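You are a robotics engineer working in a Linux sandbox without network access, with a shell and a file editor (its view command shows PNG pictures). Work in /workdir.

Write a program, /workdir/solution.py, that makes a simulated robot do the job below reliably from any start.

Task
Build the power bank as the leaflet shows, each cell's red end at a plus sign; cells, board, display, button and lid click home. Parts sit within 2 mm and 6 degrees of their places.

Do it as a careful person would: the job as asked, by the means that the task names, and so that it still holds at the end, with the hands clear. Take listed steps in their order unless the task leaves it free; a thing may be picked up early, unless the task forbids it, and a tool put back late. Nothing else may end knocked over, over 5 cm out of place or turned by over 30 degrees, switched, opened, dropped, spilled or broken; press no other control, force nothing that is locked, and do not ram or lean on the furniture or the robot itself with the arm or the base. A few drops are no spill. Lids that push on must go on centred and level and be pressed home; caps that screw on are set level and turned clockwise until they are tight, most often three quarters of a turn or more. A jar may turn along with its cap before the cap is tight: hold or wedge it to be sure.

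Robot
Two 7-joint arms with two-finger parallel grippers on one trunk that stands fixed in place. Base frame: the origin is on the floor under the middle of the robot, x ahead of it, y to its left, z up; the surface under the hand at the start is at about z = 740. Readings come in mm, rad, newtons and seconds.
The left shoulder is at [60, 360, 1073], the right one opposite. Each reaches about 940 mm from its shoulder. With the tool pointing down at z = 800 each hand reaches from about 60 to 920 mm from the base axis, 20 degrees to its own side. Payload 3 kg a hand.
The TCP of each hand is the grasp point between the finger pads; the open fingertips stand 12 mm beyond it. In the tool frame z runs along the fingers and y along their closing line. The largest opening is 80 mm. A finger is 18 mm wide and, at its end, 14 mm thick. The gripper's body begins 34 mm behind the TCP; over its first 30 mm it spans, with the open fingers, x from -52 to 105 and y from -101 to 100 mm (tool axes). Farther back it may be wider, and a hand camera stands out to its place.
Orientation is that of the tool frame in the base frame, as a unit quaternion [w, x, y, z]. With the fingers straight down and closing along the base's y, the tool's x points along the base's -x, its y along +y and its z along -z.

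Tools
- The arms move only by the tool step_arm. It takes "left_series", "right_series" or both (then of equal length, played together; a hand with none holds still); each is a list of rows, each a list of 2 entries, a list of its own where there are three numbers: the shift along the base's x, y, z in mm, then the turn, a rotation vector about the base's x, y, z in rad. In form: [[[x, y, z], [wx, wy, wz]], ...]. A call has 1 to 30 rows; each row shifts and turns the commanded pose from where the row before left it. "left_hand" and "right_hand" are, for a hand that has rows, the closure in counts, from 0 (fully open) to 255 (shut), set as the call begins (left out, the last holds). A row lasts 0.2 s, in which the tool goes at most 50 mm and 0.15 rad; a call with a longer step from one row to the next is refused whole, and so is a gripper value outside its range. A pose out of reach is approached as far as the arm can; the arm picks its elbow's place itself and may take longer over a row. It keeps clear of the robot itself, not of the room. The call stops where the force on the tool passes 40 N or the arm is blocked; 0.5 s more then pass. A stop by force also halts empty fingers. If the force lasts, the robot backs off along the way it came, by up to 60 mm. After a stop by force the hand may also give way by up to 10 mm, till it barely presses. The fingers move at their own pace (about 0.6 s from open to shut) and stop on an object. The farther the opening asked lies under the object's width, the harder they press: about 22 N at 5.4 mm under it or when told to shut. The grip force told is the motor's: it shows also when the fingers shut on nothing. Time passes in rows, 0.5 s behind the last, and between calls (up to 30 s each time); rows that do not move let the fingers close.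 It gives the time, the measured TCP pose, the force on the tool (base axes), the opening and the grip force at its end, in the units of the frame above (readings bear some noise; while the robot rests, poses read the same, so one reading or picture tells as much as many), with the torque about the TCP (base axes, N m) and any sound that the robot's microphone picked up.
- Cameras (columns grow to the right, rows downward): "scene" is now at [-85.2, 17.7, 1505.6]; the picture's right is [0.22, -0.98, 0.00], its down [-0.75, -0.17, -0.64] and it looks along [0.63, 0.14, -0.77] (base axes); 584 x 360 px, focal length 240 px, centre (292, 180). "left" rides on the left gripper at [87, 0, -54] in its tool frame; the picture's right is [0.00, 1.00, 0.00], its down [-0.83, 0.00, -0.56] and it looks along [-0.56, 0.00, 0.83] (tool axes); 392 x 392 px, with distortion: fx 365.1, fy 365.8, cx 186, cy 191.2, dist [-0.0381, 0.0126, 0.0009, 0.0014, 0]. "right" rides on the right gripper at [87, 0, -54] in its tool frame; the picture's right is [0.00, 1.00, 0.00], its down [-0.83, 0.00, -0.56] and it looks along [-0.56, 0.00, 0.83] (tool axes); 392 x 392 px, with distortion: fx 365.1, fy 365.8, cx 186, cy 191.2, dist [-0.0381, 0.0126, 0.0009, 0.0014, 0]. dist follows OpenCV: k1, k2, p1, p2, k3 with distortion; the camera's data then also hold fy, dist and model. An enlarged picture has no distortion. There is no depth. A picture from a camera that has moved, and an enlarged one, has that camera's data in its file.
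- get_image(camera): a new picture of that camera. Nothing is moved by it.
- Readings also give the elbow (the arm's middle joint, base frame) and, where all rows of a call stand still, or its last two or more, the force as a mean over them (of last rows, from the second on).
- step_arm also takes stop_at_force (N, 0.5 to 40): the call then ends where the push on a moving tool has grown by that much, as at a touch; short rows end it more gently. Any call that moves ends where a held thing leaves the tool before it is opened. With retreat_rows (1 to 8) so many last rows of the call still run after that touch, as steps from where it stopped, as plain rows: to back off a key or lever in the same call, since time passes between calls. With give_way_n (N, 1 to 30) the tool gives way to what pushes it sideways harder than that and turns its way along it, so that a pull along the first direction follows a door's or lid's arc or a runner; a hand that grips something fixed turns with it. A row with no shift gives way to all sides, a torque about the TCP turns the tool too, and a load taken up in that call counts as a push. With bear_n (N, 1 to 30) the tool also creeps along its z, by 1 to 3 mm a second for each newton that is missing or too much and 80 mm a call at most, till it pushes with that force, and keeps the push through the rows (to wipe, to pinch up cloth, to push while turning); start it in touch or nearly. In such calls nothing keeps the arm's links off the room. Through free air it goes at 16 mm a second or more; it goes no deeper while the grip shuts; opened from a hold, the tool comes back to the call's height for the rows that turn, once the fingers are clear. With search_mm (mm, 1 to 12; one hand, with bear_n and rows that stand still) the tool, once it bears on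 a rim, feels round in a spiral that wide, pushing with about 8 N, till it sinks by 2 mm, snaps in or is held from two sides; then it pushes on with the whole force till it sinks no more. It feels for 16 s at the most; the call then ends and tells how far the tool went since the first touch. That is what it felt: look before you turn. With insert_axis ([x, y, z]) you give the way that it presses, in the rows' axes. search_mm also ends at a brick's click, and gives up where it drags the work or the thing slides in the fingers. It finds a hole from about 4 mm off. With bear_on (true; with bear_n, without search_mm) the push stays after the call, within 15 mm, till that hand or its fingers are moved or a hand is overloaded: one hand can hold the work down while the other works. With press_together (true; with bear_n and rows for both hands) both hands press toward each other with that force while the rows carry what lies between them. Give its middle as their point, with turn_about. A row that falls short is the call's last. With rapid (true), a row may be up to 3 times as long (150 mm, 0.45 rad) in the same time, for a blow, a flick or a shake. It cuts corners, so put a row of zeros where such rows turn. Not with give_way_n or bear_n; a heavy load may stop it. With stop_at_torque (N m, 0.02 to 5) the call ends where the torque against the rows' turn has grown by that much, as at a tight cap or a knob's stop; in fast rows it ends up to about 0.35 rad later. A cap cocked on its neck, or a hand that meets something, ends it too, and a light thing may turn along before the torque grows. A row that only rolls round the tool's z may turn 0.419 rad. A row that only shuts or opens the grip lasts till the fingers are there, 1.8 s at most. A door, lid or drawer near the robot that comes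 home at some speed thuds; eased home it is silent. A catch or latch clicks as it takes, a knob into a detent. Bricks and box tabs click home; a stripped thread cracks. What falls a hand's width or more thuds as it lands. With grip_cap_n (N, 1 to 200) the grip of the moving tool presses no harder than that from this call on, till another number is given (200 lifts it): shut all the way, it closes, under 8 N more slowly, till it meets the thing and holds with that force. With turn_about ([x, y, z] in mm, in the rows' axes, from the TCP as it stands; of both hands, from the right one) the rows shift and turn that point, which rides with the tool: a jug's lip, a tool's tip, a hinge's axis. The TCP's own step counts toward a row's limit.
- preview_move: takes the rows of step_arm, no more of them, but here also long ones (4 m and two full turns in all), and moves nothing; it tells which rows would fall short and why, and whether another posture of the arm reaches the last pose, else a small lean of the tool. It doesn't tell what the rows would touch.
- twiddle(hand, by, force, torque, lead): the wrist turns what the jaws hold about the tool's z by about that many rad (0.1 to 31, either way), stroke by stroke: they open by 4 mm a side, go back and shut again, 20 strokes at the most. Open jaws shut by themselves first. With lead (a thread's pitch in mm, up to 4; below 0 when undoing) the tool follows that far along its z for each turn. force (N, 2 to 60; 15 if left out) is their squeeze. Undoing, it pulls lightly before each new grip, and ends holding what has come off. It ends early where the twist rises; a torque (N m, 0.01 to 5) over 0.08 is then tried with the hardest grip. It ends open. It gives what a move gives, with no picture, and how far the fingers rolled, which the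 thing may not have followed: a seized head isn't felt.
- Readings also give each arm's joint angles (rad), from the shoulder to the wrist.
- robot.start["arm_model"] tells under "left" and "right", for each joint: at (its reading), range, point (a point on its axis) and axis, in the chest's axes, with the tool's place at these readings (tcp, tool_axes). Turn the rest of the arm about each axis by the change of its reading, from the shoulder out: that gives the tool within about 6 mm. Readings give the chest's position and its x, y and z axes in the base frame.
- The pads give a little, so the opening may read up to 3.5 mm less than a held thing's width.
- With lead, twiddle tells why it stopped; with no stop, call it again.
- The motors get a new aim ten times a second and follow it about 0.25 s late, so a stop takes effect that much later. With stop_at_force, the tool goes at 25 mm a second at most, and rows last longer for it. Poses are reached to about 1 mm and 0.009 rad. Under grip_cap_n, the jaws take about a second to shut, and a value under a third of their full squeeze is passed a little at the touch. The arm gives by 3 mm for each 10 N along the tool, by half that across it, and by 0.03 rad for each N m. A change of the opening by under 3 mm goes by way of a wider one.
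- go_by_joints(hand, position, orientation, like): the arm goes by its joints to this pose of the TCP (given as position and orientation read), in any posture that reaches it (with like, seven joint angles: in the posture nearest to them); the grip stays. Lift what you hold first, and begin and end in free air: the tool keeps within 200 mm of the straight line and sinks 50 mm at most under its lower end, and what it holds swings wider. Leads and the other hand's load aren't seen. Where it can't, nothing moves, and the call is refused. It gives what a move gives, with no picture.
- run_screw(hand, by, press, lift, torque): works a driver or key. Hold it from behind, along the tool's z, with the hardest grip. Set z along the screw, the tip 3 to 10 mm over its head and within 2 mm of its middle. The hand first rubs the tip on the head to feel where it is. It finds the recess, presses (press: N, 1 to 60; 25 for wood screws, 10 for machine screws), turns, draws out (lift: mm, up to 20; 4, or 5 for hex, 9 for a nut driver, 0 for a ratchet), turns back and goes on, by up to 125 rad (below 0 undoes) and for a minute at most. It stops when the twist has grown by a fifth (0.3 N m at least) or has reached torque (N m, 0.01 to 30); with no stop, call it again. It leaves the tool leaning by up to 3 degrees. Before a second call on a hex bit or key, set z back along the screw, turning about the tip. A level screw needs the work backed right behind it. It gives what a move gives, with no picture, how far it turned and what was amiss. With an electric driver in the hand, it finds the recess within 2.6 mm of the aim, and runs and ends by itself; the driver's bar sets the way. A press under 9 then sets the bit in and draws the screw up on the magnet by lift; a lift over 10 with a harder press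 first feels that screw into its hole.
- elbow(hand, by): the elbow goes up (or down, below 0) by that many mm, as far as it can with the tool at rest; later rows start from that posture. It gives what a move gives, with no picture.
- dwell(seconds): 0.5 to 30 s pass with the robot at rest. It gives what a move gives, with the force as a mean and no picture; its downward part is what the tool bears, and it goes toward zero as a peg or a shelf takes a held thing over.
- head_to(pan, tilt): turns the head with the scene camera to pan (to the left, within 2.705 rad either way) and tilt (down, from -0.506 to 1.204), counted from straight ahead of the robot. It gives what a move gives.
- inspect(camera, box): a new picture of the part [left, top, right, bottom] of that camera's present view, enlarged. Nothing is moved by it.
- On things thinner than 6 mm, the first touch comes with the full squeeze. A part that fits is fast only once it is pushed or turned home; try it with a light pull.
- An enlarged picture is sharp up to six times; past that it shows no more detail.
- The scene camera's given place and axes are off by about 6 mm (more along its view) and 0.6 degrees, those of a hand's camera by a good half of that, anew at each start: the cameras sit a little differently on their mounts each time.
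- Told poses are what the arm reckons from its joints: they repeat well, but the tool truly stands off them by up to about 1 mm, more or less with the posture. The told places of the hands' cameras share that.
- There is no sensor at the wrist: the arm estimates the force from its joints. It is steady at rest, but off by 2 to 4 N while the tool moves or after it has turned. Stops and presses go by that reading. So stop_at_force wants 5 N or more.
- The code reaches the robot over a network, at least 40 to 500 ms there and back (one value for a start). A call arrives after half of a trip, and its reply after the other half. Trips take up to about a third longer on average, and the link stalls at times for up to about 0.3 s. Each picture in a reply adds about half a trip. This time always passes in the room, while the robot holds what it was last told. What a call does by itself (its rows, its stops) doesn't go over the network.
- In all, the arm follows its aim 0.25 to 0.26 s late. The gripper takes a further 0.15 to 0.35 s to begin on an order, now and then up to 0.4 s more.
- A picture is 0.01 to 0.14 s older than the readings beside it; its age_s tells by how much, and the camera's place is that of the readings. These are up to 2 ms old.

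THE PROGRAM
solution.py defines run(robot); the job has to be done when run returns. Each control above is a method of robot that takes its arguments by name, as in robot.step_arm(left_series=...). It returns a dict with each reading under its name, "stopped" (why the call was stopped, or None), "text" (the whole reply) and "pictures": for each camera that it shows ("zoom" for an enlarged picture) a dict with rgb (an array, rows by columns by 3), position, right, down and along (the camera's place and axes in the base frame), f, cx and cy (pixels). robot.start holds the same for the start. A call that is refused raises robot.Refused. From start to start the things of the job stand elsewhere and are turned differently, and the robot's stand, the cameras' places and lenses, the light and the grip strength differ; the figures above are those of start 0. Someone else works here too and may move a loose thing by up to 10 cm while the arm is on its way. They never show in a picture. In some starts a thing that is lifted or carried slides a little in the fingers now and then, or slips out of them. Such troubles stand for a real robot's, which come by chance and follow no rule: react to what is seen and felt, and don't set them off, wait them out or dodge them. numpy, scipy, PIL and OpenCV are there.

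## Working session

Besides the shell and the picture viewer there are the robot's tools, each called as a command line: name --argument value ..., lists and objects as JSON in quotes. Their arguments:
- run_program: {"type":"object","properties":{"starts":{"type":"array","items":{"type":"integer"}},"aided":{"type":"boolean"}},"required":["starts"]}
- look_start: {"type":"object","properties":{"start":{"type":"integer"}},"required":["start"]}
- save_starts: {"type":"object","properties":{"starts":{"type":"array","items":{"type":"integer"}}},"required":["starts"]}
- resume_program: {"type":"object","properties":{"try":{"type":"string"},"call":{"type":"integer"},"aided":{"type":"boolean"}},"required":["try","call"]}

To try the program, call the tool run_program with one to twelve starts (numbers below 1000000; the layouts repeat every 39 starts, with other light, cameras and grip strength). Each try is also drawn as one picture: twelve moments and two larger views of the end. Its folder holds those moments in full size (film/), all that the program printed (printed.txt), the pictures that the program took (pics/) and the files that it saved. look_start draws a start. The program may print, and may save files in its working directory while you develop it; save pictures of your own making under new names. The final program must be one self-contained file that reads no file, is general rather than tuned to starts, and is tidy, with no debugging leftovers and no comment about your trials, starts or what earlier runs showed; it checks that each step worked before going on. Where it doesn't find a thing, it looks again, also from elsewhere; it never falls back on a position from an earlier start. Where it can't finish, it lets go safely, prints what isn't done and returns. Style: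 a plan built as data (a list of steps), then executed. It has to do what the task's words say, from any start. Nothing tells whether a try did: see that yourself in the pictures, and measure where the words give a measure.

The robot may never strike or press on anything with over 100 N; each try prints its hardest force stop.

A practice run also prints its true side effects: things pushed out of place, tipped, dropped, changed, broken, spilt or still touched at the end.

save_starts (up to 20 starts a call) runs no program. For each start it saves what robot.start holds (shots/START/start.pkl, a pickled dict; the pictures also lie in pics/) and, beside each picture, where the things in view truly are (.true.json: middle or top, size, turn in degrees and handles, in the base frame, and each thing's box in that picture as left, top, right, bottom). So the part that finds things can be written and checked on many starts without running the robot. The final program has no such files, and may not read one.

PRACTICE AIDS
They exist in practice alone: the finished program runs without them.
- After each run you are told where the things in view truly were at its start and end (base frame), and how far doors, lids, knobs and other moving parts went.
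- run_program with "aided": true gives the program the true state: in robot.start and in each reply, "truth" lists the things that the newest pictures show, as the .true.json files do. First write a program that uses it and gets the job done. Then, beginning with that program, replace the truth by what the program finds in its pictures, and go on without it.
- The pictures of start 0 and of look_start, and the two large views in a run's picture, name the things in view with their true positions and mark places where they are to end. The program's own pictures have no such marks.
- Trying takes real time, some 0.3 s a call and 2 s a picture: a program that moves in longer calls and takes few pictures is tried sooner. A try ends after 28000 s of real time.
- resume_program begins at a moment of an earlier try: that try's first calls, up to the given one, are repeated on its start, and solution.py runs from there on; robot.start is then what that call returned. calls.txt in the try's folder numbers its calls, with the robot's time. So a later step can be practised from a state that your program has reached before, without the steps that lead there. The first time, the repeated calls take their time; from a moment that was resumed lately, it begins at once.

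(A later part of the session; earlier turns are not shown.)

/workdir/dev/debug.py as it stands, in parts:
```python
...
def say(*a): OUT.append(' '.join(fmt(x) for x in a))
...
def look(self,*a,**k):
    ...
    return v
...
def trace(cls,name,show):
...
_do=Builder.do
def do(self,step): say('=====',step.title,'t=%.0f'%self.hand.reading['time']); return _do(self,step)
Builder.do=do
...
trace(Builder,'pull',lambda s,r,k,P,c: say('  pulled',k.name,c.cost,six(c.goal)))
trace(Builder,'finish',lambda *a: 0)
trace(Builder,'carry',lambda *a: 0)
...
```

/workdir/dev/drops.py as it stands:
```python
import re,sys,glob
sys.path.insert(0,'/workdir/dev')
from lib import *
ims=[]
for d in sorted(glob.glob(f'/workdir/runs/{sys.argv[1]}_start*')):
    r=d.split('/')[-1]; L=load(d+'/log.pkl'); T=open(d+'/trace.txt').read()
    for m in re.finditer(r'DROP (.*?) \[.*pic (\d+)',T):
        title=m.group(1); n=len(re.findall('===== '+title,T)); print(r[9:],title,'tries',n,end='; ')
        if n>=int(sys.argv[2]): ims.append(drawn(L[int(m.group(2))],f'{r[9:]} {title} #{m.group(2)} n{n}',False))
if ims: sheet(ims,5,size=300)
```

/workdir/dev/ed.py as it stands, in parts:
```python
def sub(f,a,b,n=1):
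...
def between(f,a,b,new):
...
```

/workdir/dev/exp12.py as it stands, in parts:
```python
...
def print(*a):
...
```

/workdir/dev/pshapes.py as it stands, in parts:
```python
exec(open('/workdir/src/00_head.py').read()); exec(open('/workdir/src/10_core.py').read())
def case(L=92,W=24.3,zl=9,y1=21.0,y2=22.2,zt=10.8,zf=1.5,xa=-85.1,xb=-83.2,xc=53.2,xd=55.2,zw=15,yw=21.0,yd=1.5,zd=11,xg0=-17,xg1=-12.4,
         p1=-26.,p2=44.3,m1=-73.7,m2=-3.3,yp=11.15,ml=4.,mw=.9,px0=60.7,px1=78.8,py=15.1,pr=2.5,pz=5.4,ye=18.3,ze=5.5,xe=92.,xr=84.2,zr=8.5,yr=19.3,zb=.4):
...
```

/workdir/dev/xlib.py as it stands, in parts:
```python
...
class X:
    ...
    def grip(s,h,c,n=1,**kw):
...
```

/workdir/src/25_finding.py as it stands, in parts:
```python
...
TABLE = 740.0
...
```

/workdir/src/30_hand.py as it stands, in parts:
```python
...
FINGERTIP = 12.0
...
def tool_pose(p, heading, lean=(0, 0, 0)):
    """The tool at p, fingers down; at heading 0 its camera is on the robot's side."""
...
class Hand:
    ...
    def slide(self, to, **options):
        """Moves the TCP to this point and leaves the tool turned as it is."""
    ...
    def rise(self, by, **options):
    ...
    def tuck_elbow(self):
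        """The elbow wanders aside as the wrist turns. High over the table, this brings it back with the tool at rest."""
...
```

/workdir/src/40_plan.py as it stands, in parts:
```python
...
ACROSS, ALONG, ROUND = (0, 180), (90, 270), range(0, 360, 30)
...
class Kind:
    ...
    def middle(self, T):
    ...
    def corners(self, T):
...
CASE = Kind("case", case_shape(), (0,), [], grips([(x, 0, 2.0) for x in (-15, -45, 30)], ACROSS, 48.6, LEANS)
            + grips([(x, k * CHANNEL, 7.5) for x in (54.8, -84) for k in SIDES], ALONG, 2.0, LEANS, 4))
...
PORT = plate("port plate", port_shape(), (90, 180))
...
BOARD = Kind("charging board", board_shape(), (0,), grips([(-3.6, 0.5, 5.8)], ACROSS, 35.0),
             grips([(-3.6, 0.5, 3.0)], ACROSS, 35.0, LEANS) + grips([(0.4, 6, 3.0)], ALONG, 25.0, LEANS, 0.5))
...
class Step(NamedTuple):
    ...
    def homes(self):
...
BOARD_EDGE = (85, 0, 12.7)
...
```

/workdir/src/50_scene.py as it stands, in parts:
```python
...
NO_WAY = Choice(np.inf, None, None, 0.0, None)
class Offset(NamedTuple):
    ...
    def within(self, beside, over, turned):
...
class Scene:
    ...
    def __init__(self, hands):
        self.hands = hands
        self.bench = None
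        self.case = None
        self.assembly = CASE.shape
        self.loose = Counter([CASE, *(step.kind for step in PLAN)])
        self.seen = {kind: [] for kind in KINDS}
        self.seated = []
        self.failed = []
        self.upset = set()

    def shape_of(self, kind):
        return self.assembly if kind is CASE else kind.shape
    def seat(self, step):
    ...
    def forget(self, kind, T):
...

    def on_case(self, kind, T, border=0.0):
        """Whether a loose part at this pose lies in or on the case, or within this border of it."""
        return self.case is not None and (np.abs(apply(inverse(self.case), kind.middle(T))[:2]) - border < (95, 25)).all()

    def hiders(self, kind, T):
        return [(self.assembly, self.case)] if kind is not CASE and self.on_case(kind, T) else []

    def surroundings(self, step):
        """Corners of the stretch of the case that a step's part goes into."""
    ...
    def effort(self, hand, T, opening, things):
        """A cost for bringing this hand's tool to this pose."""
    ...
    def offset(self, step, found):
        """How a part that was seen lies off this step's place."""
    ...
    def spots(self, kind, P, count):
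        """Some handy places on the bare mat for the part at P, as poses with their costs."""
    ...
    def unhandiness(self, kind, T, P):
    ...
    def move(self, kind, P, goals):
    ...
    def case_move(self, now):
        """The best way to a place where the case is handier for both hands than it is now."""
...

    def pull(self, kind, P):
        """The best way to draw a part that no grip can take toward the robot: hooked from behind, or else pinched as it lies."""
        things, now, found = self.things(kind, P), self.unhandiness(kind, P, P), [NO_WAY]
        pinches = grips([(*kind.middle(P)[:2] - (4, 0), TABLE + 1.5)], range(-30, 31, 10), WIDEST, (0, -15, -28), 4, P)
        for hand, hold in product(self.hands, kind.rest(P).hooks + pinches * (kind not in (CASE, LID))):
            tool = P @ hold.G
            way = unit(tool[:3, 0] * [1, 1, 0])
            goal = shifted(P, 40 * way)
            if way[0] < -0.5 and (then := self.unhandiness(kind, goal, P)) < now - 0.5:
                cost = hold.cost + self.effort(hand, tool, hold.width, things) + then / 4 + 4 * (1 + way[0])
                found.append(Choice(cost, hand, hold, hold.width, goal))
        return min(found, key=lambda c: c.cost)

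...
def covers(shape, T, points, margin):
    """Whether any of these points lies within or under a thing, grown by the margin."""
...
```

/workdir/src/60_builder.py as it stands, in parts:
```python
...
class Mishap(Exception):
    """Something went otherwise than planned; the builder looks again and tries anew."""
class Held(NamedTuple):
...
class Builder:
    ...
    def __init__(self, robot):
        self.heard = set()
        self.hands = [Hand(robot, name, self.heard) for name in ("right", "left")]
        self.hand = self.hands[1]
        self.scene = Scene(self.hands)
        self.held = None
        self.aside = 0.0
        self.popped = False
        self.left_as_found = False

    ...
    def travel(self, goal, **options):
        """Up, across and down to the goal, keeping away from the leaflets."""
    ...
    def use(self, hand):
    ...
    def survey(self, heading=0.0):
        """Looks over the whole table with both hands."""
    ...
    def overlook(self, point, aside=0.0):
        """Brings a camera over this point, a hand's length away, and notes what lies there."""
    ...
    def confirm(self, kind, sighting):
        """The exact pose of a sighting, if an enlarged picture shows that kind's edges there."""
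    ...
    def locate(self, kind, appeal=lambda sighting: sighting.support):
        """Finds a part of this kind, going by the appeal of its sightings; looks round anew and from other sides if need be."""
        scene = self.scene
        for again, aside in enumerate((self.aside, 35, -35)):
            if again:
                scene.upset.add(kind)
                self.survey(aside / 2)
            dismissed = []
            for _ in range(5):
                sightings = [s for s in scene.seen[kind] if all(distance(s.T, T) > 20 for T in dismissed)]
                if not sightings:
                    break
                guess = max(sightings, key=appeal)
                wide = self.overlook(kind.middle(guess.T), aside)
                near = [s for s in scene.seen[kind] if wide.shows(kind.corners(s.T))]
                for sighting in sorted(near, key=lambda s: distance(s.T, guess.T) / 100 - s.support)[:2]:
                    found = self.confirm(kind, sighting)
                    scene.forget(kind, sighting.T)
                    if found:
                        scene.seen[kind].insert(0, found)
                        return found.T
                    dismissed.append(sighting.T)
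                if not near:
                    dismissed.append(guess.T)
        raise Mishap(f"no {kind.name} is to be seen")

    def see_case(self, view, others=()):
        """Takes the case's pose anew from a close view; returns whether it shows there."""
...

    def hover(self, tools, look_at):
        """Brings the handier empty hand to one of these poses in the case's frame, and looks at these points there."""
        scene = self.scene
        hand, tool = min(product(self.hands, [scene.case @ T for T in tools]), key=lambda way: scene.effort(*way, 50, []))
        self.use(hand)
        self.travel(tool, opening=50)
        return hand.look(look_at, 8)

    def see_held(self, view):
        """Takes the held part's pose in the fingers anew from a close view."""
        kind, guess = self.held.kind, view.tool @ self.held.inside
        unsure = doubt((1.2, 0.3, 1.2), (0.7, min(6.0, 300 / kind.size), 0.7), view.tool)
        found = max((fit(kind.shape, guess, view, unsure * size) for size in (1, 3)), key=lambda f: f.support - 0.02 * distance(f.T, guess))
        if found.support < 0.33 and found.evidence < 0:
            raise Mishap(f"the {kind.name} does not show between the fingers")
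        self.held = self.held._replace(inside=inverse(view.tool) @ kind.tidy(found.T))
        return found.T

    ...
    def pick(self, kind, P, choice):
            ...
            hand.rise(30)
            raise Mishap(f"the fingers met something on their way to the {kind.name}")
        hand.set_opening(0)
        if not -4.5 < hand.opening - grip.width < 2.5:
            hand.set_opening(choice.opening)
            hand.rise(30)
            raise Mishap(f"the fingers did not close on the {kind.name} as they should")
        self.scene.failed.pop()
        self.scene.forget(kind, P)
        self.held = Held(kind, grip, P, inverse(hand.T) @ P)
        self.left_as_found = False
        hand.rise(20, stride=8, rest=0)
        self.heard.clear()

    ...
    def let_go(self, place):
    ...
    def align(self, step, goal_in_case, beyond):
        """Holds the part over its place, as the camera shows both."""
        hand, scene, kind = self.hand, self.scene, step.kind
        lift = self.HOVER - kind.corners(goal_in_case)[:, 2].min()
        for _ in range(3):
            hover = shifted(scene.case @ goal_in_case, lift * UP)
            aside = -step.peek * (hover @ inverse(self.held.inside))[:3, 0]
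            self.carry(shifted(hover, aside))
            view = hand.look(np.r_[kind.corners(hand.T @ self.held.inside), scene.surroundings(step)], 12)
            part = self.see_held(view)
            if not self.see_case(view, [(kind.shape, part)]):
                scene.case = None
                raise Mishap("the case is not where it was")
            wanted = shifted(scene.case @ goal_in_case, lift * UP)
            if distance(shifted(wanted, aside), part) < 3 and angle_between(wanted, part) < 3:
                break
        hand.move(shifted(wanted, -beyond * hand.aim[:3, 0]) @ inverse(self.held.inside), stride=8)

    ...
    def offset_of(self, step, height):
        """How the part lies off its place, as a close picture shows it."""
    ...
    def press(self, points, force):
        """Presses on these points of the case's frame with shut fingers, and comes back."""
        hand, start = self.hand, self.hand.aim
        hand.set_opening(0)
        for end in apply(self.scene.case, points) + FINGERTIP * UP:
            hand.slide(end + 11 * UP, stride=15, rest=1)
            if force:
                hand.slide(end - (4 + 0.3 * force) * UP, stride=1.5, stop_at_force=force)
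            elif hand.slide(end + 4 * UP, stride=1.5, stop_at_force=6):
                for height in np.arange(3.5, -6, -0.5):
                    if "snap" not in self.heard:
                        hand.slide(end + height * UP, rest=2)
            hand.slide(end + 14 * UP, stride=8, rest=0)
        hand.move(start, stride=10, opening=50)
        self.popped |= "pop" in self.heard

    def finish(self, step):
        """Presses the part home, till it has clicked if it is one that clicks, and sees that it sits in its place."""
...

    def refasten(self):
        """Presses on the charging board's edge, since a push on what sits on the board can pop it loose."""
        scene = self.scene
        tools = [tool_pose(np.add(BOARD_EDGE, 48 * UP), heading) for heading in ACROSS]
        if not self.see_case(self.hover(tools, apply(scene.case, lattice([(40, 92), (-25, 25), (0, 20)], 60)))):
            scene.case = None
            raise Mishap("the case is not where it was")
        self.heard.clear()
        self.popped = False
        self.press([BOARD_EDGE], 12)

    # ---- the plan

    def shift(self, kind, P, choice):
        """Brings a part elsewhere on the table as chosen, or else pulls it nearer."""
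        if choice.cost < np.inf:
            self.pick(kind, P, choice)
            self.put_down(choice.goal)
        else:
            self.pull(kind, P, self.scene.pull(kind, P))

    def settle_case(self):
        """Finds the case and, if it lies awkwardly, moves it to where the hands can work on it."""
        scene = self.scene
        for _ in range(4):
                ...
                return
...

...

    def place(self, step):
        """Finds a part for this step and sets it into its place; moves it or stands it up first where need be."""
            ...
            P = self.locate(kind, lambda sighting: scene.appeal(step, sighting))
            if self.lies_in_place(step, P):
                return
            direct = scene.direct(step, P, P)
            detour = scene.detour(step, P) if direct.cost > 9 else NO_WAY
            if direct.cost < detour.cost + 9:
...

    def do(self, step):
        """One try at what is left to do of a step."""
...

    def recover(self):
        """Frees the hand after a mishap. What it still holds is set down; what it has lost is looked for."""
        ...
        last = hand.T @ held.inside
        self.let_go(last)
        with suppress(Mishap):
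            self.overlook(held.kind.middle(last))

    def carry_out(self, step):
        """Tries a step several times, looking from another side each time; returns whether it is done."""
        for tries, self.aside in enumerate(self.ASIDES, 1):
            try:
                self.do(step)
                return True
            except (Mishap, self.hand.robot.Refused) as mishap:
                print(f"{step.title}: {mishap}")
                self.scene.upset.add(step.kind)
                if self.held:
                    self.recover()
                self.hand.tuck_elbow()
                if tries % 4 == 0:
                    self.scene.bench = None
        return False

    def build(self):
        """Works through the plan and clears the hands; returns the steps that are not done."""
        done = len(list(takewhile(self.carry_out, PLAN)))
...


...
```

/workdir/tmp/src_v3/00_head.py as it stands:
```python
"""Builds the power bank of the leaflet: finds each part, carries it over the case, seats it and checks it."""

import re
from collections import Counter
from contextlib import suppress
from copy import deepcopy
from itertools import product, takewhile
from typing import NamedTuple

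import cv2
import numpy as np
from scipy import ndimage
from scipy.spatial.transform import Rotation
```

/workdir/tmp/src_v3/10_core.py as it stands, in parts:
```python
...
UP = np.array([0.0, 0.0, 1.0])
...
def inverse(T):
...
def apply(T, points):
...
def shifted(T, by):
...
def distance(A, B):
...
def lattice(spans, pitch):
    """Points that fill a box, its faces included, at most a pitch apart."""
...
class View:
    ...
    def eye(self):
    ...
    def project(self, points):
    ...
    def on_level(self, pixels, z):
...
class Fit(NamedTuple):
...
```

View /workdir/tmp/v.png

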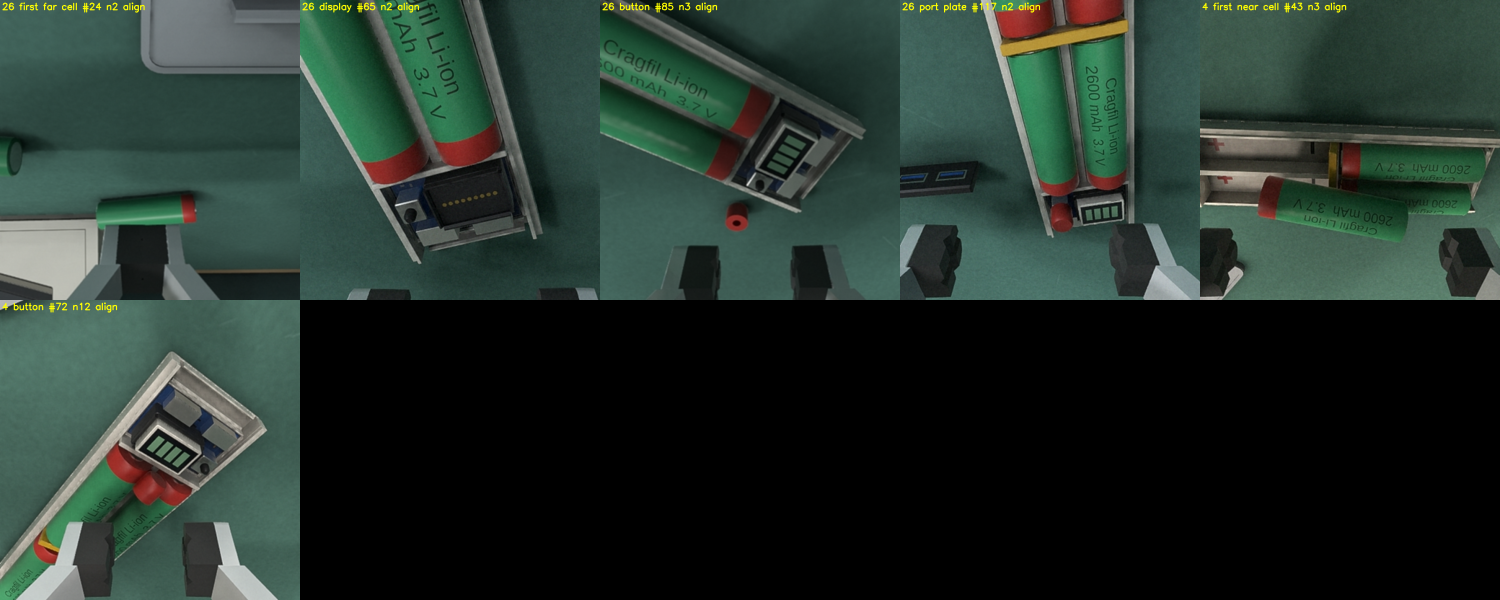

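run_program --starts '[28,37,38,19,30,24]' --aided true

```text
start 28: the program ran to its end; ended at 1488 s after 874 calls; force stops 0; side effects: none; picture: runs/048_start28/film.png
truly, at the start (base frame, mm): power bank case middle [603.0, 51.0, 747.0], turned -39.0 degrees; contact bridge middle [680.0, -93.0, 752.0], turned -90.0 degrees; port plate middle [680.0, -135.0, 753.0], turned -90.0 degrees; torch plate middle [680.0, -177.0, 753.0], turned -90.0 degrees; round cell middle [620.0, 243.0, 752.0], turned 54.0 degrees; round cell middle [662.0, 218.0, 752.0], turned -98.0 degrees; round cell middle [540.0, 370.0, 749.0], turned -149.0 degrees; round cell middle [699.0, 138.0, 749.0], turned -75.0 degrees; charging board middle [719.0, -242.0, 747.0], turned 3.0 degrees; charge display middle [605.0, -165.0, 754.0], turned -90.0 degrees; power bank lid middle [467.0, 38.0, 747.0], turned -88.0 degrees; fittings board middle [610.0, -135.0, 745.0], turned -90.0 degrees; round loudspeaker middle [638.0, -352.0, 754.0], turned -90.0 degrees; torch lamp middle [588.0, -352.0, 754.0], turned -90.0 degrees; slim battery middle [698.0, -390.0, 754.0], turned -90.0 degrees; small parts board middle [610.0, -390.0, 745.0], turned -90.0 degrees
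truly, at the end (base frame, mm): power bank case middle [605.0, 53.0, 747.0], turned -39.0 degrees; contact bridge middle [593.0, 62.0, 750.0], turned -39.0 degrees; port plate middle [680.0, -135.0, 753.0], turned -90.0 degrees; torch plate middle [680.0, -177.0, 753.0], turned -90.0 degrees; round cell middle [574.0, 93.0, 751.0], turned -39.0 degrees; round cell middle [614.0, 31.0, 751.0], turned -39.0 degrees; round cell middle [628.0, 49.0, 751.0], turned -39.0 degrees; round cell middle [560.0, 75.0, 751.0], turned -39.0 degrees; charging board middle [633.0, 65.0, 759.0], turned -52.0 degrees; charge display middle [605.0, -165.0, 754.0], turned -90.0 degrees; power bank lid middle [467.0, 38.0, 747.0], turned -88.0 degrees
seated 5 t=1488 drops: ['charging board']

start 37: the program ran to its end; ended at 2931 s after 1333 calls; force stops 0; side effects: none; picture: runs/048_start37/film.png
truly, at the start (base frame, mm): power bank case middle [704.0, -48.0, 747.0], turned 179.0 degrees; contact bridge middle [769.0, -207.0, 752.0], turned -87.0 degrees; port plate middle [771.0, -249.0, 753.0], turned -87.0 degrees; torch plate middle [774.0, -291.0, 753.0], turned -87.0 degrees; round cell middle [675.0, 12.0, 749.0], turned -171.0 degrees; round cell middle [586.0, 274.0, 751.0], turned -91.0 degrees; round cell middle [665.0, 305.0, 749.0], turned 177.0 degrees; round cell middle [744.0, 261.0, 749.0], turned 133.0 degrees; charging board middle [534.0, 4.0, 758.0], turned 22.0 degrees; charge display middle [698.0, -283.0, 754.0], turned -87.0 degrees; button cap middle [630.0, -257.0, 756.0], turned -87.0 degrees; power bank lid middle [515.0, -52.0, 747.0], turned 63.0 degrees; torch lamp middle [588.0, -452.0, 754.0], turned -90.0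 degrees; round loudspeaker middle [638.0, -452.0, 754.0], turned -90.0 degrees; earpiece middle [588.0, -490.0, 753.0], turned -90.0 degrees; vibration motor middle [638.0, -490.0, 754.0], turned -90.0 degrees
truly, at the end (base frame, mm): power bank case middle [581.0, 94.0, 747.0], turned 178.0 degrees; port plate middle [771.0, -249.0, 753.0], turned -87.0 degrees; torch plate middle [774.0, -291.0, 753.0], turned -87.0 degrees; round cell middle [561.0, 106.0, 751.0], turned 178.0 degrees; round cell middle [632.0, 103.0, 751.0], turned 178.0 degrees; round cell middle [630.0, 81.0, 751.0], turned 178.0 degrees; round cell middle [561.0, 84.0, 751.0], turned 178.0 degrees; charging board middle [511.0, 97.0, 753.0], turned 177.0 degrees; charge display middle [514.0, 91.0, 758.0], turned -2.0 degrees; button cap middle [503.0, 113.0, 758.0], turned -67.0 degrees; power bank lid middle [510.0, -54.0, 747.0], turned 55.0 degrees
seated 7 t=2931 drops: ['wall', 'display', 'button']

start 38: the program ran to its end; ended at 2238 s after 1053 calls; force stops 0; side effects: none; picture: runs/048_start38/film.png
truly, at the start (base frame, mm): power bank case middle [716.0, 86.0, 747.0], turned -64.0 degrees; contact bridge middle [712.0, -158.0, 752.0], turned -67.0 degrees; port plate middle [729.0, -197.0, 753.0], turned -67.0 degrees; torch plate middle [745.0, -235.0, 753.0], turned -67.0 degrees; round cell middle [434.0, 265.0, 751.0], turned 139.0 degrees; round cell middle [522.0, 339.0, 749.0], turned 175.0 degrees; round cell middle [494.0, 135.0, 749.0], turned -46.0 degrees; round cell middle [716.0, 231.0, 749.0], turned 132.0 degrees; charging board middle [398.0, 30.0, 747.0], turned 128.0 degrees; charge display middle [672.0, -254.0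, 754.0], turned -67.0 degrees; button cap middle [598.0, -253.0, 756.0], turned -67.0 degrees; power bank lid middle [542.0, -3.0, 747.0], turned 32.0 degrees; torch lamp middle [538.0, -402.0, 754.0], turned -90.0 degrees; round loudspeaker middle [588.0, -402.0, 754.0], turned -90.0 degrees; main board middle [475.0, -440.0, 752.0], turned -90.0 degrees; earpiece middle [538.0, -440.0, 753.0], turned -90.0 degrees
truly, at the end (base frame, mm): power bank case middle [689.0, 36.0, 747.0], turned -77.0 degrees; port plate middle [729.0, -197.0, 753.0], turned -67.0 degrees; torch plate middle [745.0, -235.0, 753.0], turned -67.0 degrees; round cell middle [705.0, 18.0, 751.0], turned -77.0 degrees; round cell middle [683.0, 13.0, 751.0], turned -77.0 degrees; round cell middle [667.0, 81.0, 751.0], turned -77.0 degrees; round cell middle [689.0, 86.0, 751.0], turned -77.0 degrees; button cap middle [692.0, 23.0, 760.0], turned -122.0 degrees; power bank lid middle [542.0, -3.0, 747.0], turned 32.0 degrees
seated 7 t=2237 drops: ['wall', 'second far cell', 'button']

start 19: the program ran to its end; ended at 1298 s after 616 calls; force stops 0; side effects: none; picture: runs/048_start19/film.png
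truly, at the start (base frame, mm): power bank case middle [446.0, -39.0, 747.0], turned 98.0 degrees; contact bridge middle [720.0, -132.0, 752.0], turned -101.0 degrees; port plate middle [712.0, -173.0, 753.0], turned -101.0 degrees; torch plate middle [704.0, -215.0, 753.0], turned -101.0 degrees; round cell middle [545.0, 311.0, 752.0], turned -142.0 degrees; round cell middle [712.0, 48.0, 749.0], turned -81.0 degrees; round cell middle [690.0, 312.0, 753.0], turned -99.0 degrees; round cell middle [727.0, 168.0, 749.0], turned -70.0 degrees; charging board middle [647.0, 67.0, 747.0], turned 53.0 degrees; charge display middle [633.0, -189.0, 754.0], turned -101.0 degrees; button cap middle [572.0, -147.0, 756.0], turned -101.0 degrees; power bank lid middle [545.0, 136.0, 747.0], turned -88.0 degrees; main board middle [525.0, -390.0, 752.0], turned -90.0 degrees; torch lamp middle [588.0, -352.0, 754.0], turned -90.0 degrees; earpiece middle [588.0, -390.0, 753.0], turned -90.0 degrees; round loudspeaker middle [638.0, -352.0, 754.0], turned -90.0 degrees
truly, at the end (base frame, mm): power bank case middle [469.0, -35.0, 747.0], turned 91.0 degrees; port plate middle [468.0, 53.0, 751.0], turned 91.0 degrees; round cell middle [479.0, -15.0, 751.0], turned 91.0 degrees; round cell middle [457.0, -16.0, 751.0], turned 91.0 degrees; round cell middle [458.0, -85.0, 751.0], turned 91.0 degrees; round cell middle [480.0, -85.0, 751.0], turned 91.0 degrees; charging board middle [468.0, 35.0, 753.0], turned 91.0 degrees; charge display middle [462.0, 31.0, 758.0], turned 91.0 degrees; button cap middle [481.0, 31.0, 760.0], turned -93.0 degrees; power bank lid middle [469.0, -36.0, 758.0], turned 91.0 degrees
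seated 11 t=1298 drops: ['first near cell', 'display', 'port plate']

start 30: the program ran to its end; ended at 1315 s after 520 calls; force stops 0; side effects: none; picture: runs/048_start30/film.png
truly, at the start (base frame, mm): power bank case middle [588.0, -14.0, 747.0], turned 0.0 degrees; contact bridge middle [629.0, -171.0, 752.0], turned -81.0 degrees; port plate middle [635.0, -213.0, 753.0], turned -81.0 degrees; torch plate middle [641.0, -254.0, 753.0], turned -81.0 degrees; round cell middle [542.0, 237.0, 753.0], turned 27.0 degrees; round cell middle [501.0, 392.0, 749.0], turned -144.0 degrees; round cell middle [614.0, 254.0, 752.0], turned 92.0 degrees; round cell middle [516.0, 76.0, 749.0], turned -104.0 degrees; charging board middle [429.0, -74.0, 747.0], turned 38.0 degrees; charge display middle [566.0, -254.0, 754.0], turned -81.0 degrees; power bank lid middle [433.0, 71.0, 747.0], turned -87.0 degrees; round loudspeaker middle [588.0, -402.0, 754.0], turned -90.0 degrees; torch lamp middle [538.0, -402.0, 754.0], turned -90.0 degrees; cell board middle [569.0, 296.0, 746.0], turned -66.0 degrees; vibration motor middle [588.0, -440.0, 754.0], turned -90.0 degrees; slim battery middle [648.0, -440.0, 754.0], turned -90.0 degrees
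truly, at the end (base frame, mm): power bank case middle [594.0, -22.0, 747.0], turned 76.0 degrees; port plate middle [635.0, -213.0, 753.0], turned -81.0 degrees; torch plate middle [641.0, -254.0, 753.0], turned -81.0 degrees; round cell middle [609.0, -5.0, 751.0], turned 76.0 degrees; round cell middle [587.0, -1.0, 751.0], turned 76.0 degrees; round cell middle [571.0, -68.0, 751.0], turned 76.0 degrees; round cell middle [593.0, -74.0, 751.0], turned 76.0 degrees; charging board middle [610.0, 46.0, 753.0], turned 76.0 degrees; button cap middle [601.0, 76.0, 745.0], turned 39.0 degrees; power bank lid middle [433.0, 71.0, 747.0], turned -87.0 degrees
seated 7 t=1315 drops: ['wall', 'second far cell', 'button']

start 24: the program ran to its end; ended at 1210 s after 643 calls; force stops 0; side effects: none; picture: runs/048_start24/film.png
truly, at the start (base frame, mm): power bank case middle [665.0, 113.0, 747.0], turned 96.0 degrees; contact bridge middle [630.0, -55.0, 752.0], turned -66.0 degrees; port plate middle [648.0, -93.0, 753.0], turned -66.0 degrees; torch plate middle [665.0, -131.0, 753.0], turned -66.0 degrees; round cell middle [388.0, 421.0, 749.0], turned -80.0 degrees; round cell middle [468.0, 461.0, 749.0], turned -75.0 degrees; round cell middle [534.0, 441.0, 749.0], turned -155.0 degrees; round cell middle [745.0, 422.0, 749.0], turned 74.0 degrees; charging board middle [402.0, 65.0, 747.0], turned 3.0 degrees; power bank lid middle [528.0, 147.0, 747.0], turned 120.0 degrees; cell board middle [560.0, 350.0, 746.0], turned -90.0 degrees; fittings board middle [584.0, -122.0, 745.0], turned -66.0 degrees; slim battery middle [648.0, -340.0, 754.0], turned -90.0 degrees; small parts board middle [560.0, -340.0, 745.0],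 turned -90.0 degrees; power bank leaflet middle [874.0, 83.0, 873.0], turned -80.0 degrees; main board middle [475.0, -340.0, 752.0], turned -90.0 degrees
truly, at the end (base frame, mm): power bank case middle [491.0, 63.0, 747.0], turned 118.0 degrees; contact bridge middle [498.0, 49.0, 750.0], turned -62.0 degrees; port plate middle [450.0, 140.0, 751.0], turned -61.0 degrees; torch plate middle [533.0, -15.0, 751.0], turned -62.0 degrees; round cell middle [473.0, 75.0, 751.0], turned 118.0 degrees; round cell middle [505.0, 13.0, 751.0], turned 118.0 degrees; round cell middle [492.0, 85.0, 751.0], turned 118.0 degrees; charging board middle [458.0, 125.0, 753.0], turned 118.0 degrees; charge display middle [455.0, 119.0, 758.0], turned -58.0 degrees; power bank lid middle [520.0, 58.0, 757.0], turned 116.0 degrees
seated 10 t=1209 drops: ['wall', 'charging board', 'button', 'lid']
```

```bash
cd /workdir; python dev/drops.py 048 4; echo; cat > dev/why.sh <<'E'
#!/bin/bash
# why.sh RUN from: mishaps and key events only
sed -n "/$2/,\$p" /workdir/runs/$1/trace.txt | grep "!!\|confirm.*(\|picked\|shifted\|pulled\|offset\|DROP\|lies in" | cut -c1-118 | uniq -c | cut -c6- | head -${3:-14}
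E
chmod +x dev/why.sh; for a in "28 DROP.charging" "37 DROP.button" "38 DROP.button" "30 DROP.button" "24 DROP.lid"; do set -- $a; echo "--- $1"; dev/why.sh 048_start$1 "$2" 13; done
```

```text
19 first near cell tries 2; 19 display tries 8; 19 port plate tries 2; 24 first far cell tries 2; 24 charging board tries 2; 24 button tries 2; 24 lid tries 12; 28 charging board tries 12; 30 first far cell tries 2; 30 second far cell tries 2; 30 button tries 12; 37 first far cell tries 2; 37 display tries 2; 37 button tries 12; 38 first far cell tries 2; 38 second far cell tries 2; 38 button tries 12; 
--- 28
 1 DROP charging board [12.45 13.30] -29.88 pic 52
 1   !! set_in DROP
11   !! locate no charging board is to be seen
--- 37
 1 DROP button [78.82 -14.81] 0.32 pic 178
 1   !! set_in DROP
 1   confirm button (0.94 rest 180 [512.5 110.3 744.9] [0.00 0.00 -127.0])
 1   !! pick the button is not where it was
10   !! locate no button is to be seen
--- 38
 1 DROP button [12.18 12.13] 9.47 pic 78
 1   !! set_in DROP
 4   !! locate no button is to be seen
 1   confirm button (0.55 rest 90 [685.4 24.10 768.1] [-0.26 -11.81 -89.76])
 1   !! pick the button is not where it was
 6   !! locate no button is to be seen
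--- 30
 1 DROP button [88.00 14.12] 1.18 pic 97
 1   !! set_in DROP
 1   confirm button (0.82 rest 180 [601.8 76.18 744.9] [0.00 0.00 -159.8])
 1   !! pick the fingers met something on their way to the button
 1   confirm button (0.80 rest 180 [601.9 76.49 744.9] [0.00 0.00 161.0])
 1   !! pick the fingers met something on their way to the button
 1   confirm button (0.79 rest 180 [601.9 75.83 744.9] [0.00 0.00 74.69])
 1   !! pick the fingers met something on their way to the button
 1   confirm button (0.82 rest 180 [602.2 76.19 744.9] [0.00 0.00 111.0])
 1   !! pick the fingers met something on their way to the button
 1   confirm button (0.75 rest 180 [601.4 76.92 744.9] [0.00 0.00 -106.7])
 1   !! pick the fingers met something on their way to the button
 1   confirm button (0.73 rest 180 [601.7 75.87 744.9] [0.00 0.00 24.79])
--- 24
 1 DROP lid [-20.15 0.79] 6.64 pic 102
 1   !! set_in DROP
 1   confirm lid (0.73 rest 0 [518.9 59.47 757.3] [26.72 -0.43 115.8])
 1   !! pull no hand can reach the lid
 1   confirm lid (0.70 rest 0 [518.4 58.85 757.3] [26.77 -0.59 116.0])
 1   !! pull no hand can reach the lid
 1   confirm lid (0.86 rest 0 [519.4 59.95 757.5] [26.80 -0.58 115.8])
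 1   !! pull no hand can reach the lid
 1   confirm lid (0.71 rest 0 [518.7 59.54 757.4] [26.72 -0.53 115.8])
 1   !! pull no hand can reach the lid
 1   confirm lid (0.88 rest 0 [519.6 59.89 757.4] [26.91 -0.54 115.8])
 1   !! pull no hand can reach the lid
 1   confirm lid (0.89 rest 0 [520.1 59.61 757.2] [27.29 -0.39 115.8])
```

View /workdir/tmp/v.png

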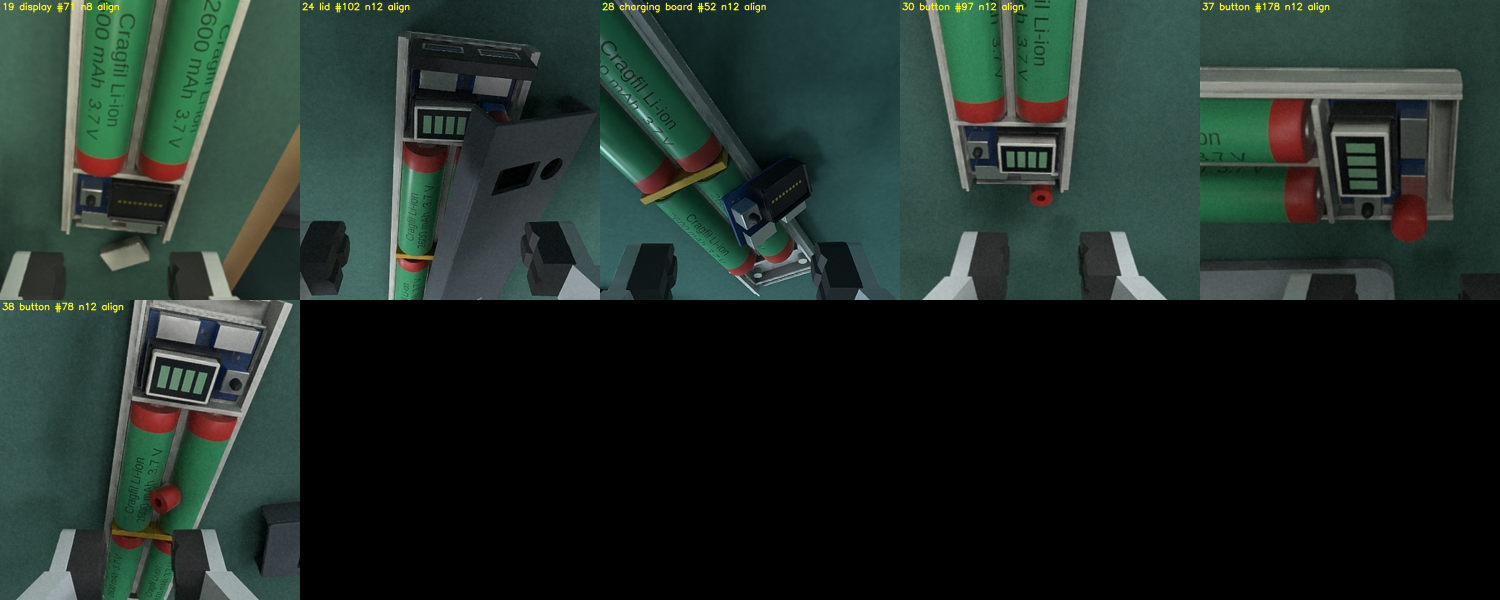

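```bash
cd /workdir; python - <<'E'
import sys; sys.path.insert(0,'dev')
from ed import *
S='src/50_scene.py'; B='src/60_builder.py'
sub(S,"        self.upset = set()\n","        self.upset = set()\n        self.last_at = {}\n")
between(S,'    def on_case(self','    def hiders(self','''    def over_case(self, point, border=0.0):
        """Whether this point lies in or over the case, or within this border of it."""
        return self.case is not None and (np.abs(apply(inverse(self.case), point)[:2]) - border < (95, 25)).all()

    def on_case(self, kind, T, border=0.0):
        return self.over_case(kind.middle(T), border)

''')
sub(S,'''    def pull(self, kind, P):''','''    def case_aside(self):
        """The best way to a handy place for the case that lies well off its present one."""
        return self.move(CASE, self.case, [(T, cost) for T, cost in self.spots(CASE, self.case, 30) if distance(T, self.case) > 60])

    def top(self, x):
        """The least height at which shut fingers pass across the case at this x, clear of all that is seated."""
        return next(z for z in np.arange(12, 40, 0.5) if not covers(self.assembly, np.eye(4), lattice([(x - 11, x + 11), (-25, 25), (z, z)], 2), 1.2))

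    def pull(self, kind, P):''')
sub(B,"        self.popped = False\n        self.left_as_found","        self.left_as_found")
sub(B,'''                    scene.forget(kind, sighting.T)
''','''                    scene.forget(kind, sighting.T)
                    if found or not again and not dismissed:
                        scene.last_at[kind] = wide.on_level(wide.project(kind.middle(sighting.T)), TABLE + 16)
''')
between(B,'    def hover(self','    def see_held(','''    def hover(self, tools, look_at, others=()):
        """Brings the handier empty hand to one of these poses in the case's frame, and sees the case at these points."""
        scene = self.scene
        hand, tool = min(product(self.hands, [scene.case @ T for T in tools]), key=lambda way: scene.effort(*way, 50, []))
        self.use(hand)
        self.travel(tool, opening=50)
        self.expect_case(hand.look(look_at, 8), others)

''')
sub(B,'''    def hover(self''','''    def expect_case(self, view, others=()):
        if not self.see_case(view, others):
            self.scene.case = None
            raise Mishap("the case is not where it was")

    def hover(self''')
sub(B,'''            if not self.see_case(view, [(kind.shape, part)]):
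                scene.case = None
                raise Mishap("the case is not where it was")
''','''            self.expect_case(view, [(kind.shape, part)])
''')
sub(B,'''        self.scene.forget(kind, P)
        self.held = Held(''','''        self.scene.forget(kind, P)
        self.scene.last_at.pop(kind, None)
        self.held = Held(''')
sub(B,'''        hand.rise(20, stride=8, rest=0)
        self.heard.clear()''','''        hand.rise(20, stride=8, rest=0)
        self.heard.discard("snap")''')
sub(B,'''        self.popped |= "pop" in self.heard
''','')
between(B,'    def refasten(self','    # ---- the plan','''    def refasten(self):
        """Presses on the charging board's edge, since a push on what sits on the board can pop it loose."""
        tools = [tool_pose(np.add(BOARD_EDGE, 48 * UP), heading) for heading in ACROSS]
        self.hover(tools, apply(self.scene.case, lattice([(40, 92), (-25, 25), (0, 20)], 60)))
        self.press([BOARD_EDGE], 12)
        self.heard.clear()

    def brush(self, point):
        """Strokes across the case at this point with shut fingers, to push off what has fallen on it."""
        scene = self.scene
        x, y, _ = np.clip(apply(inverse(scene.case), point), -88, 88)
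        start, end = ((x, np.copysign(1, y) * across, scene.top(x) + FINGERTIP) for across in (-42, 50))
        self.hover([tool_pose((x, 0, 60), heading) for heading in ACROSS], apply(scene.case, lattice([(x - 30, x + 30), (-25, 25), (0, 20)], 60)))
        hand = self.hand
        hand.slide(apply(scene.case, start) + 20 * UP, stride=15, opening=0)
        hand.slide(apply(scene.case, start), stride=3, stop_at_force=7)
        hand.slide(np.r_[apply(scene.case, end)[:2], hand.aim[2, 3]], stride=3, stop_at_force=7)
        hand.rise(30)
        self.overlook(apply(scene.case, end))

''')
between(B,'    def settle_case(self','    def place(self','''    def shift_case(self, choice):
        P, self.scene.case = self.scene.case, None
        self.shift(CASE, P, choice)

    def settle_case(self):
        """Finds the case and, if it lies awkwardly, moves it to where the hands can work on it."""
        scene = self.scene
        for _ in range(4):
            scene.case = self.locate(CASE)
            propped = apply(scene.case, CASE.shape.corners()[::2])[:, 2].max() > TABLE + 4
            now = scene.unhandiness(CASE, scene.case, scene.case) + 8 * propped
            choice = scene.case_move(now) if now > 2.5 else NO_WAY
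            if choice.cost > 25 and now < 15:
                return
            self.shift_case(choice)
        raise Mishap("the case cannot be brought within reach")

    def move_case_off(self, point):
        """Sets the case elsewhere, away from a part that lies against it at this point."""
        choice = self.scene.case_aside()
        if choice.cost < np.inf:
            self.shift_case(choice)
            self.settle_case()
            self.overlook(point)

    def lies_in_place(self, step, P):
        """Whether the part at P has come to lie in its place already; a hand then stands over it."""
        scene = self.scene
        if self.left_as_found and "snap" not in self.heard or not scene.offset(step, Fit(P, 1)).within(7, step.rests + 9, 15):
            return False
        tools = [shifted(home @ grip.G, 32 * UP) for home in step.homes() for grip in step.kind.setting]
        self.hover(tools, scene.surroundings(step), [(step.kind.shape, P)])
        self.left_as_found = "snap" in self.heard or self.offset_of(step, step.rests).within(2.5, step.rests + 3, 8)
        return self.left_as_found

''')
sub(B,'''            if self.lies_in_place(step, P):
                return
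''','''            if self.lies_in_place(step, P):
                del scene.last_at[kind]
                return
''')
between(B,'    def do(self','    def recover(self','''    def do(self, step, remedy):
        """One try at a step, with this remedy first if its part was last on or against the case."""
        scene = self.scene
        if scene.bench is None:
            self.survey()
        if scene.case is None:
            self.settle_case()
        if "pop" in self.heard and scene.loose[PORT] > scene.loose[BOARD]:
            self.refasten()
        if remedy and step.kind in scene.last_at and scene.over_case(scene.last_at[step.kind], 30):
            remedy(scene.last_at[step.kind])
        self.place(step)
        self.finish(step)
        scene.seat(step)
        self.heard.discard("snap")

''')
sub(B,'''        self.let_go(last)
''','''        self.let_go(last)
        self.scene.last_at[held.kind] = held.kind.middle(last)
''')
between(B,'    def carry_out(self','    def build(self','''    def carry_out(self, step):
        """Tries a step several times, looking from another side each time; returns whether it is done."""
        remedies = cycle((None, None, self.brush, self.move_case_off))
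        for tries, (self.aside, remedy) in enumerate(zip(self.ASIDES, remedies), 1):
            try:
                self.do(step, remedy)
                return True
            except (Mishap, self.hand.robot.Refused) as mishap:
                print(f"{step.title}: {mishap}")
                self.scene.upset.add(step.kind)
                if self.held:
                    self.recover()
                self.hand.tuck_elbow()
                if tries % 4 == 0:
                    self.scene.bench = None
        return False

''')
sub('src/00_head.py',"import product, takewhile","import cycle, product, takewhile")
sub('dev/debug.py',"def do(self,step): say('=====',step.title,'t=%.0f'%self.hand.reading['time']); return _do(self,step)","def do(self,step,*a): say('=====',step.title,'t=%.0f'%self.hand.reading['time']); return _do(self,step,*a)")
sub('dev/debug.py',"trace(Builder,'finish',","trace(Builder,'brush',lambda s,r,p: say('  shifted by brush',p))\ntrace(Builder,'move_case_off',lambda s,r,p: say('  shifted case off',p))\ntrace(Builder,'finish',")
E
grep -n "scene.seated\|self.seated" src/*.py; for s in 28 37 38 30 24; do n=$(grep -o "DROP .*pic [0-9]*" runs/048_start$s/trace.txt | tail -1); echo "$s $n"; done; grep -c . runs/048_start28/calls.txt;  dev/why.sh 048_start19 "DROP.display" 22
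```

```text
src/50_scene.py:36:        self.seated = []
src/50_scene.py:46:        self.seated.append(step)
28 DROP charging board [12.45 13.30] -29.88 pic 52
37 DROP button [78.82 -14.81] 0.32 pic 178
38 DROP button [12.18 12.13] 9.47 pic 78
30 DROP button [88.00 14.12] 1.18 pic 97
24 DROP lid [-20.15 0.79] 6.64 pic 102
874
 1 DROP display [74.84 -1.24] 7.70 pic 71
 1   !! set_in DROP
 1   confirm display (0.90 rest 180 [457.7 79.03 742.5] [0.00 0.00 -55.70])
 1   !! pick the fingers met something on their way to the display
 1   confirm display (0.97 rest 180 [457.4 78.69 742.5] [0.00 0.00 124.2])
 1   !! pick the fingers met something on their way to the display
 1   confirm display (0.85 rest 180 [457.9 79.14 742.5] [0.00 0.00 124.5])
 1   !! pick the fingers met something on their way to the display
 1   confirm display (0.90 rest 180 [458.0 79.04 742.5] [0.00 0.00 124.3])
 1   !! pick the fingers met something on their way to the display
 1   confirm display (0.99 rest 90 [449.3 78.57 746.9] [0.00 0.00 124.6])
 1   !! pick the display is not where it was
 1   confirm display (0.85 rest 180 [458.4 78.67 742.5] [0.00 0.00 -56.43])
 1   !! pick the fingers met something on their way to the display
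 1   confirm display (0.97 rest 180 [457.4 78.68 742.5] [0.00 0.00 124.4])
 1   picked display right cost 34.98 w 19.40 twist 31.32
 1   shifted display 34.98 ([526.0 -6.00 745.0] rest 180 leans (20.00 20.00))
 1   confirm display (0.99 rest 180 [526.2 -7.52 742.5] [0.00 0.00 -0.40])
 1   picked display right cost 5.87 w 19.80 twist -81.72
 1   shifted display 5.87 ([523.7 -7.50 747.5] rest 90 leans (50.00 32.03))
 1   confirm display (0.97 rest 0 [513.8 -10.75 742.5] [0.00 0.00 -1.58])
 1   picked display left cost 0.08 w 19.80 twist 82.93
```

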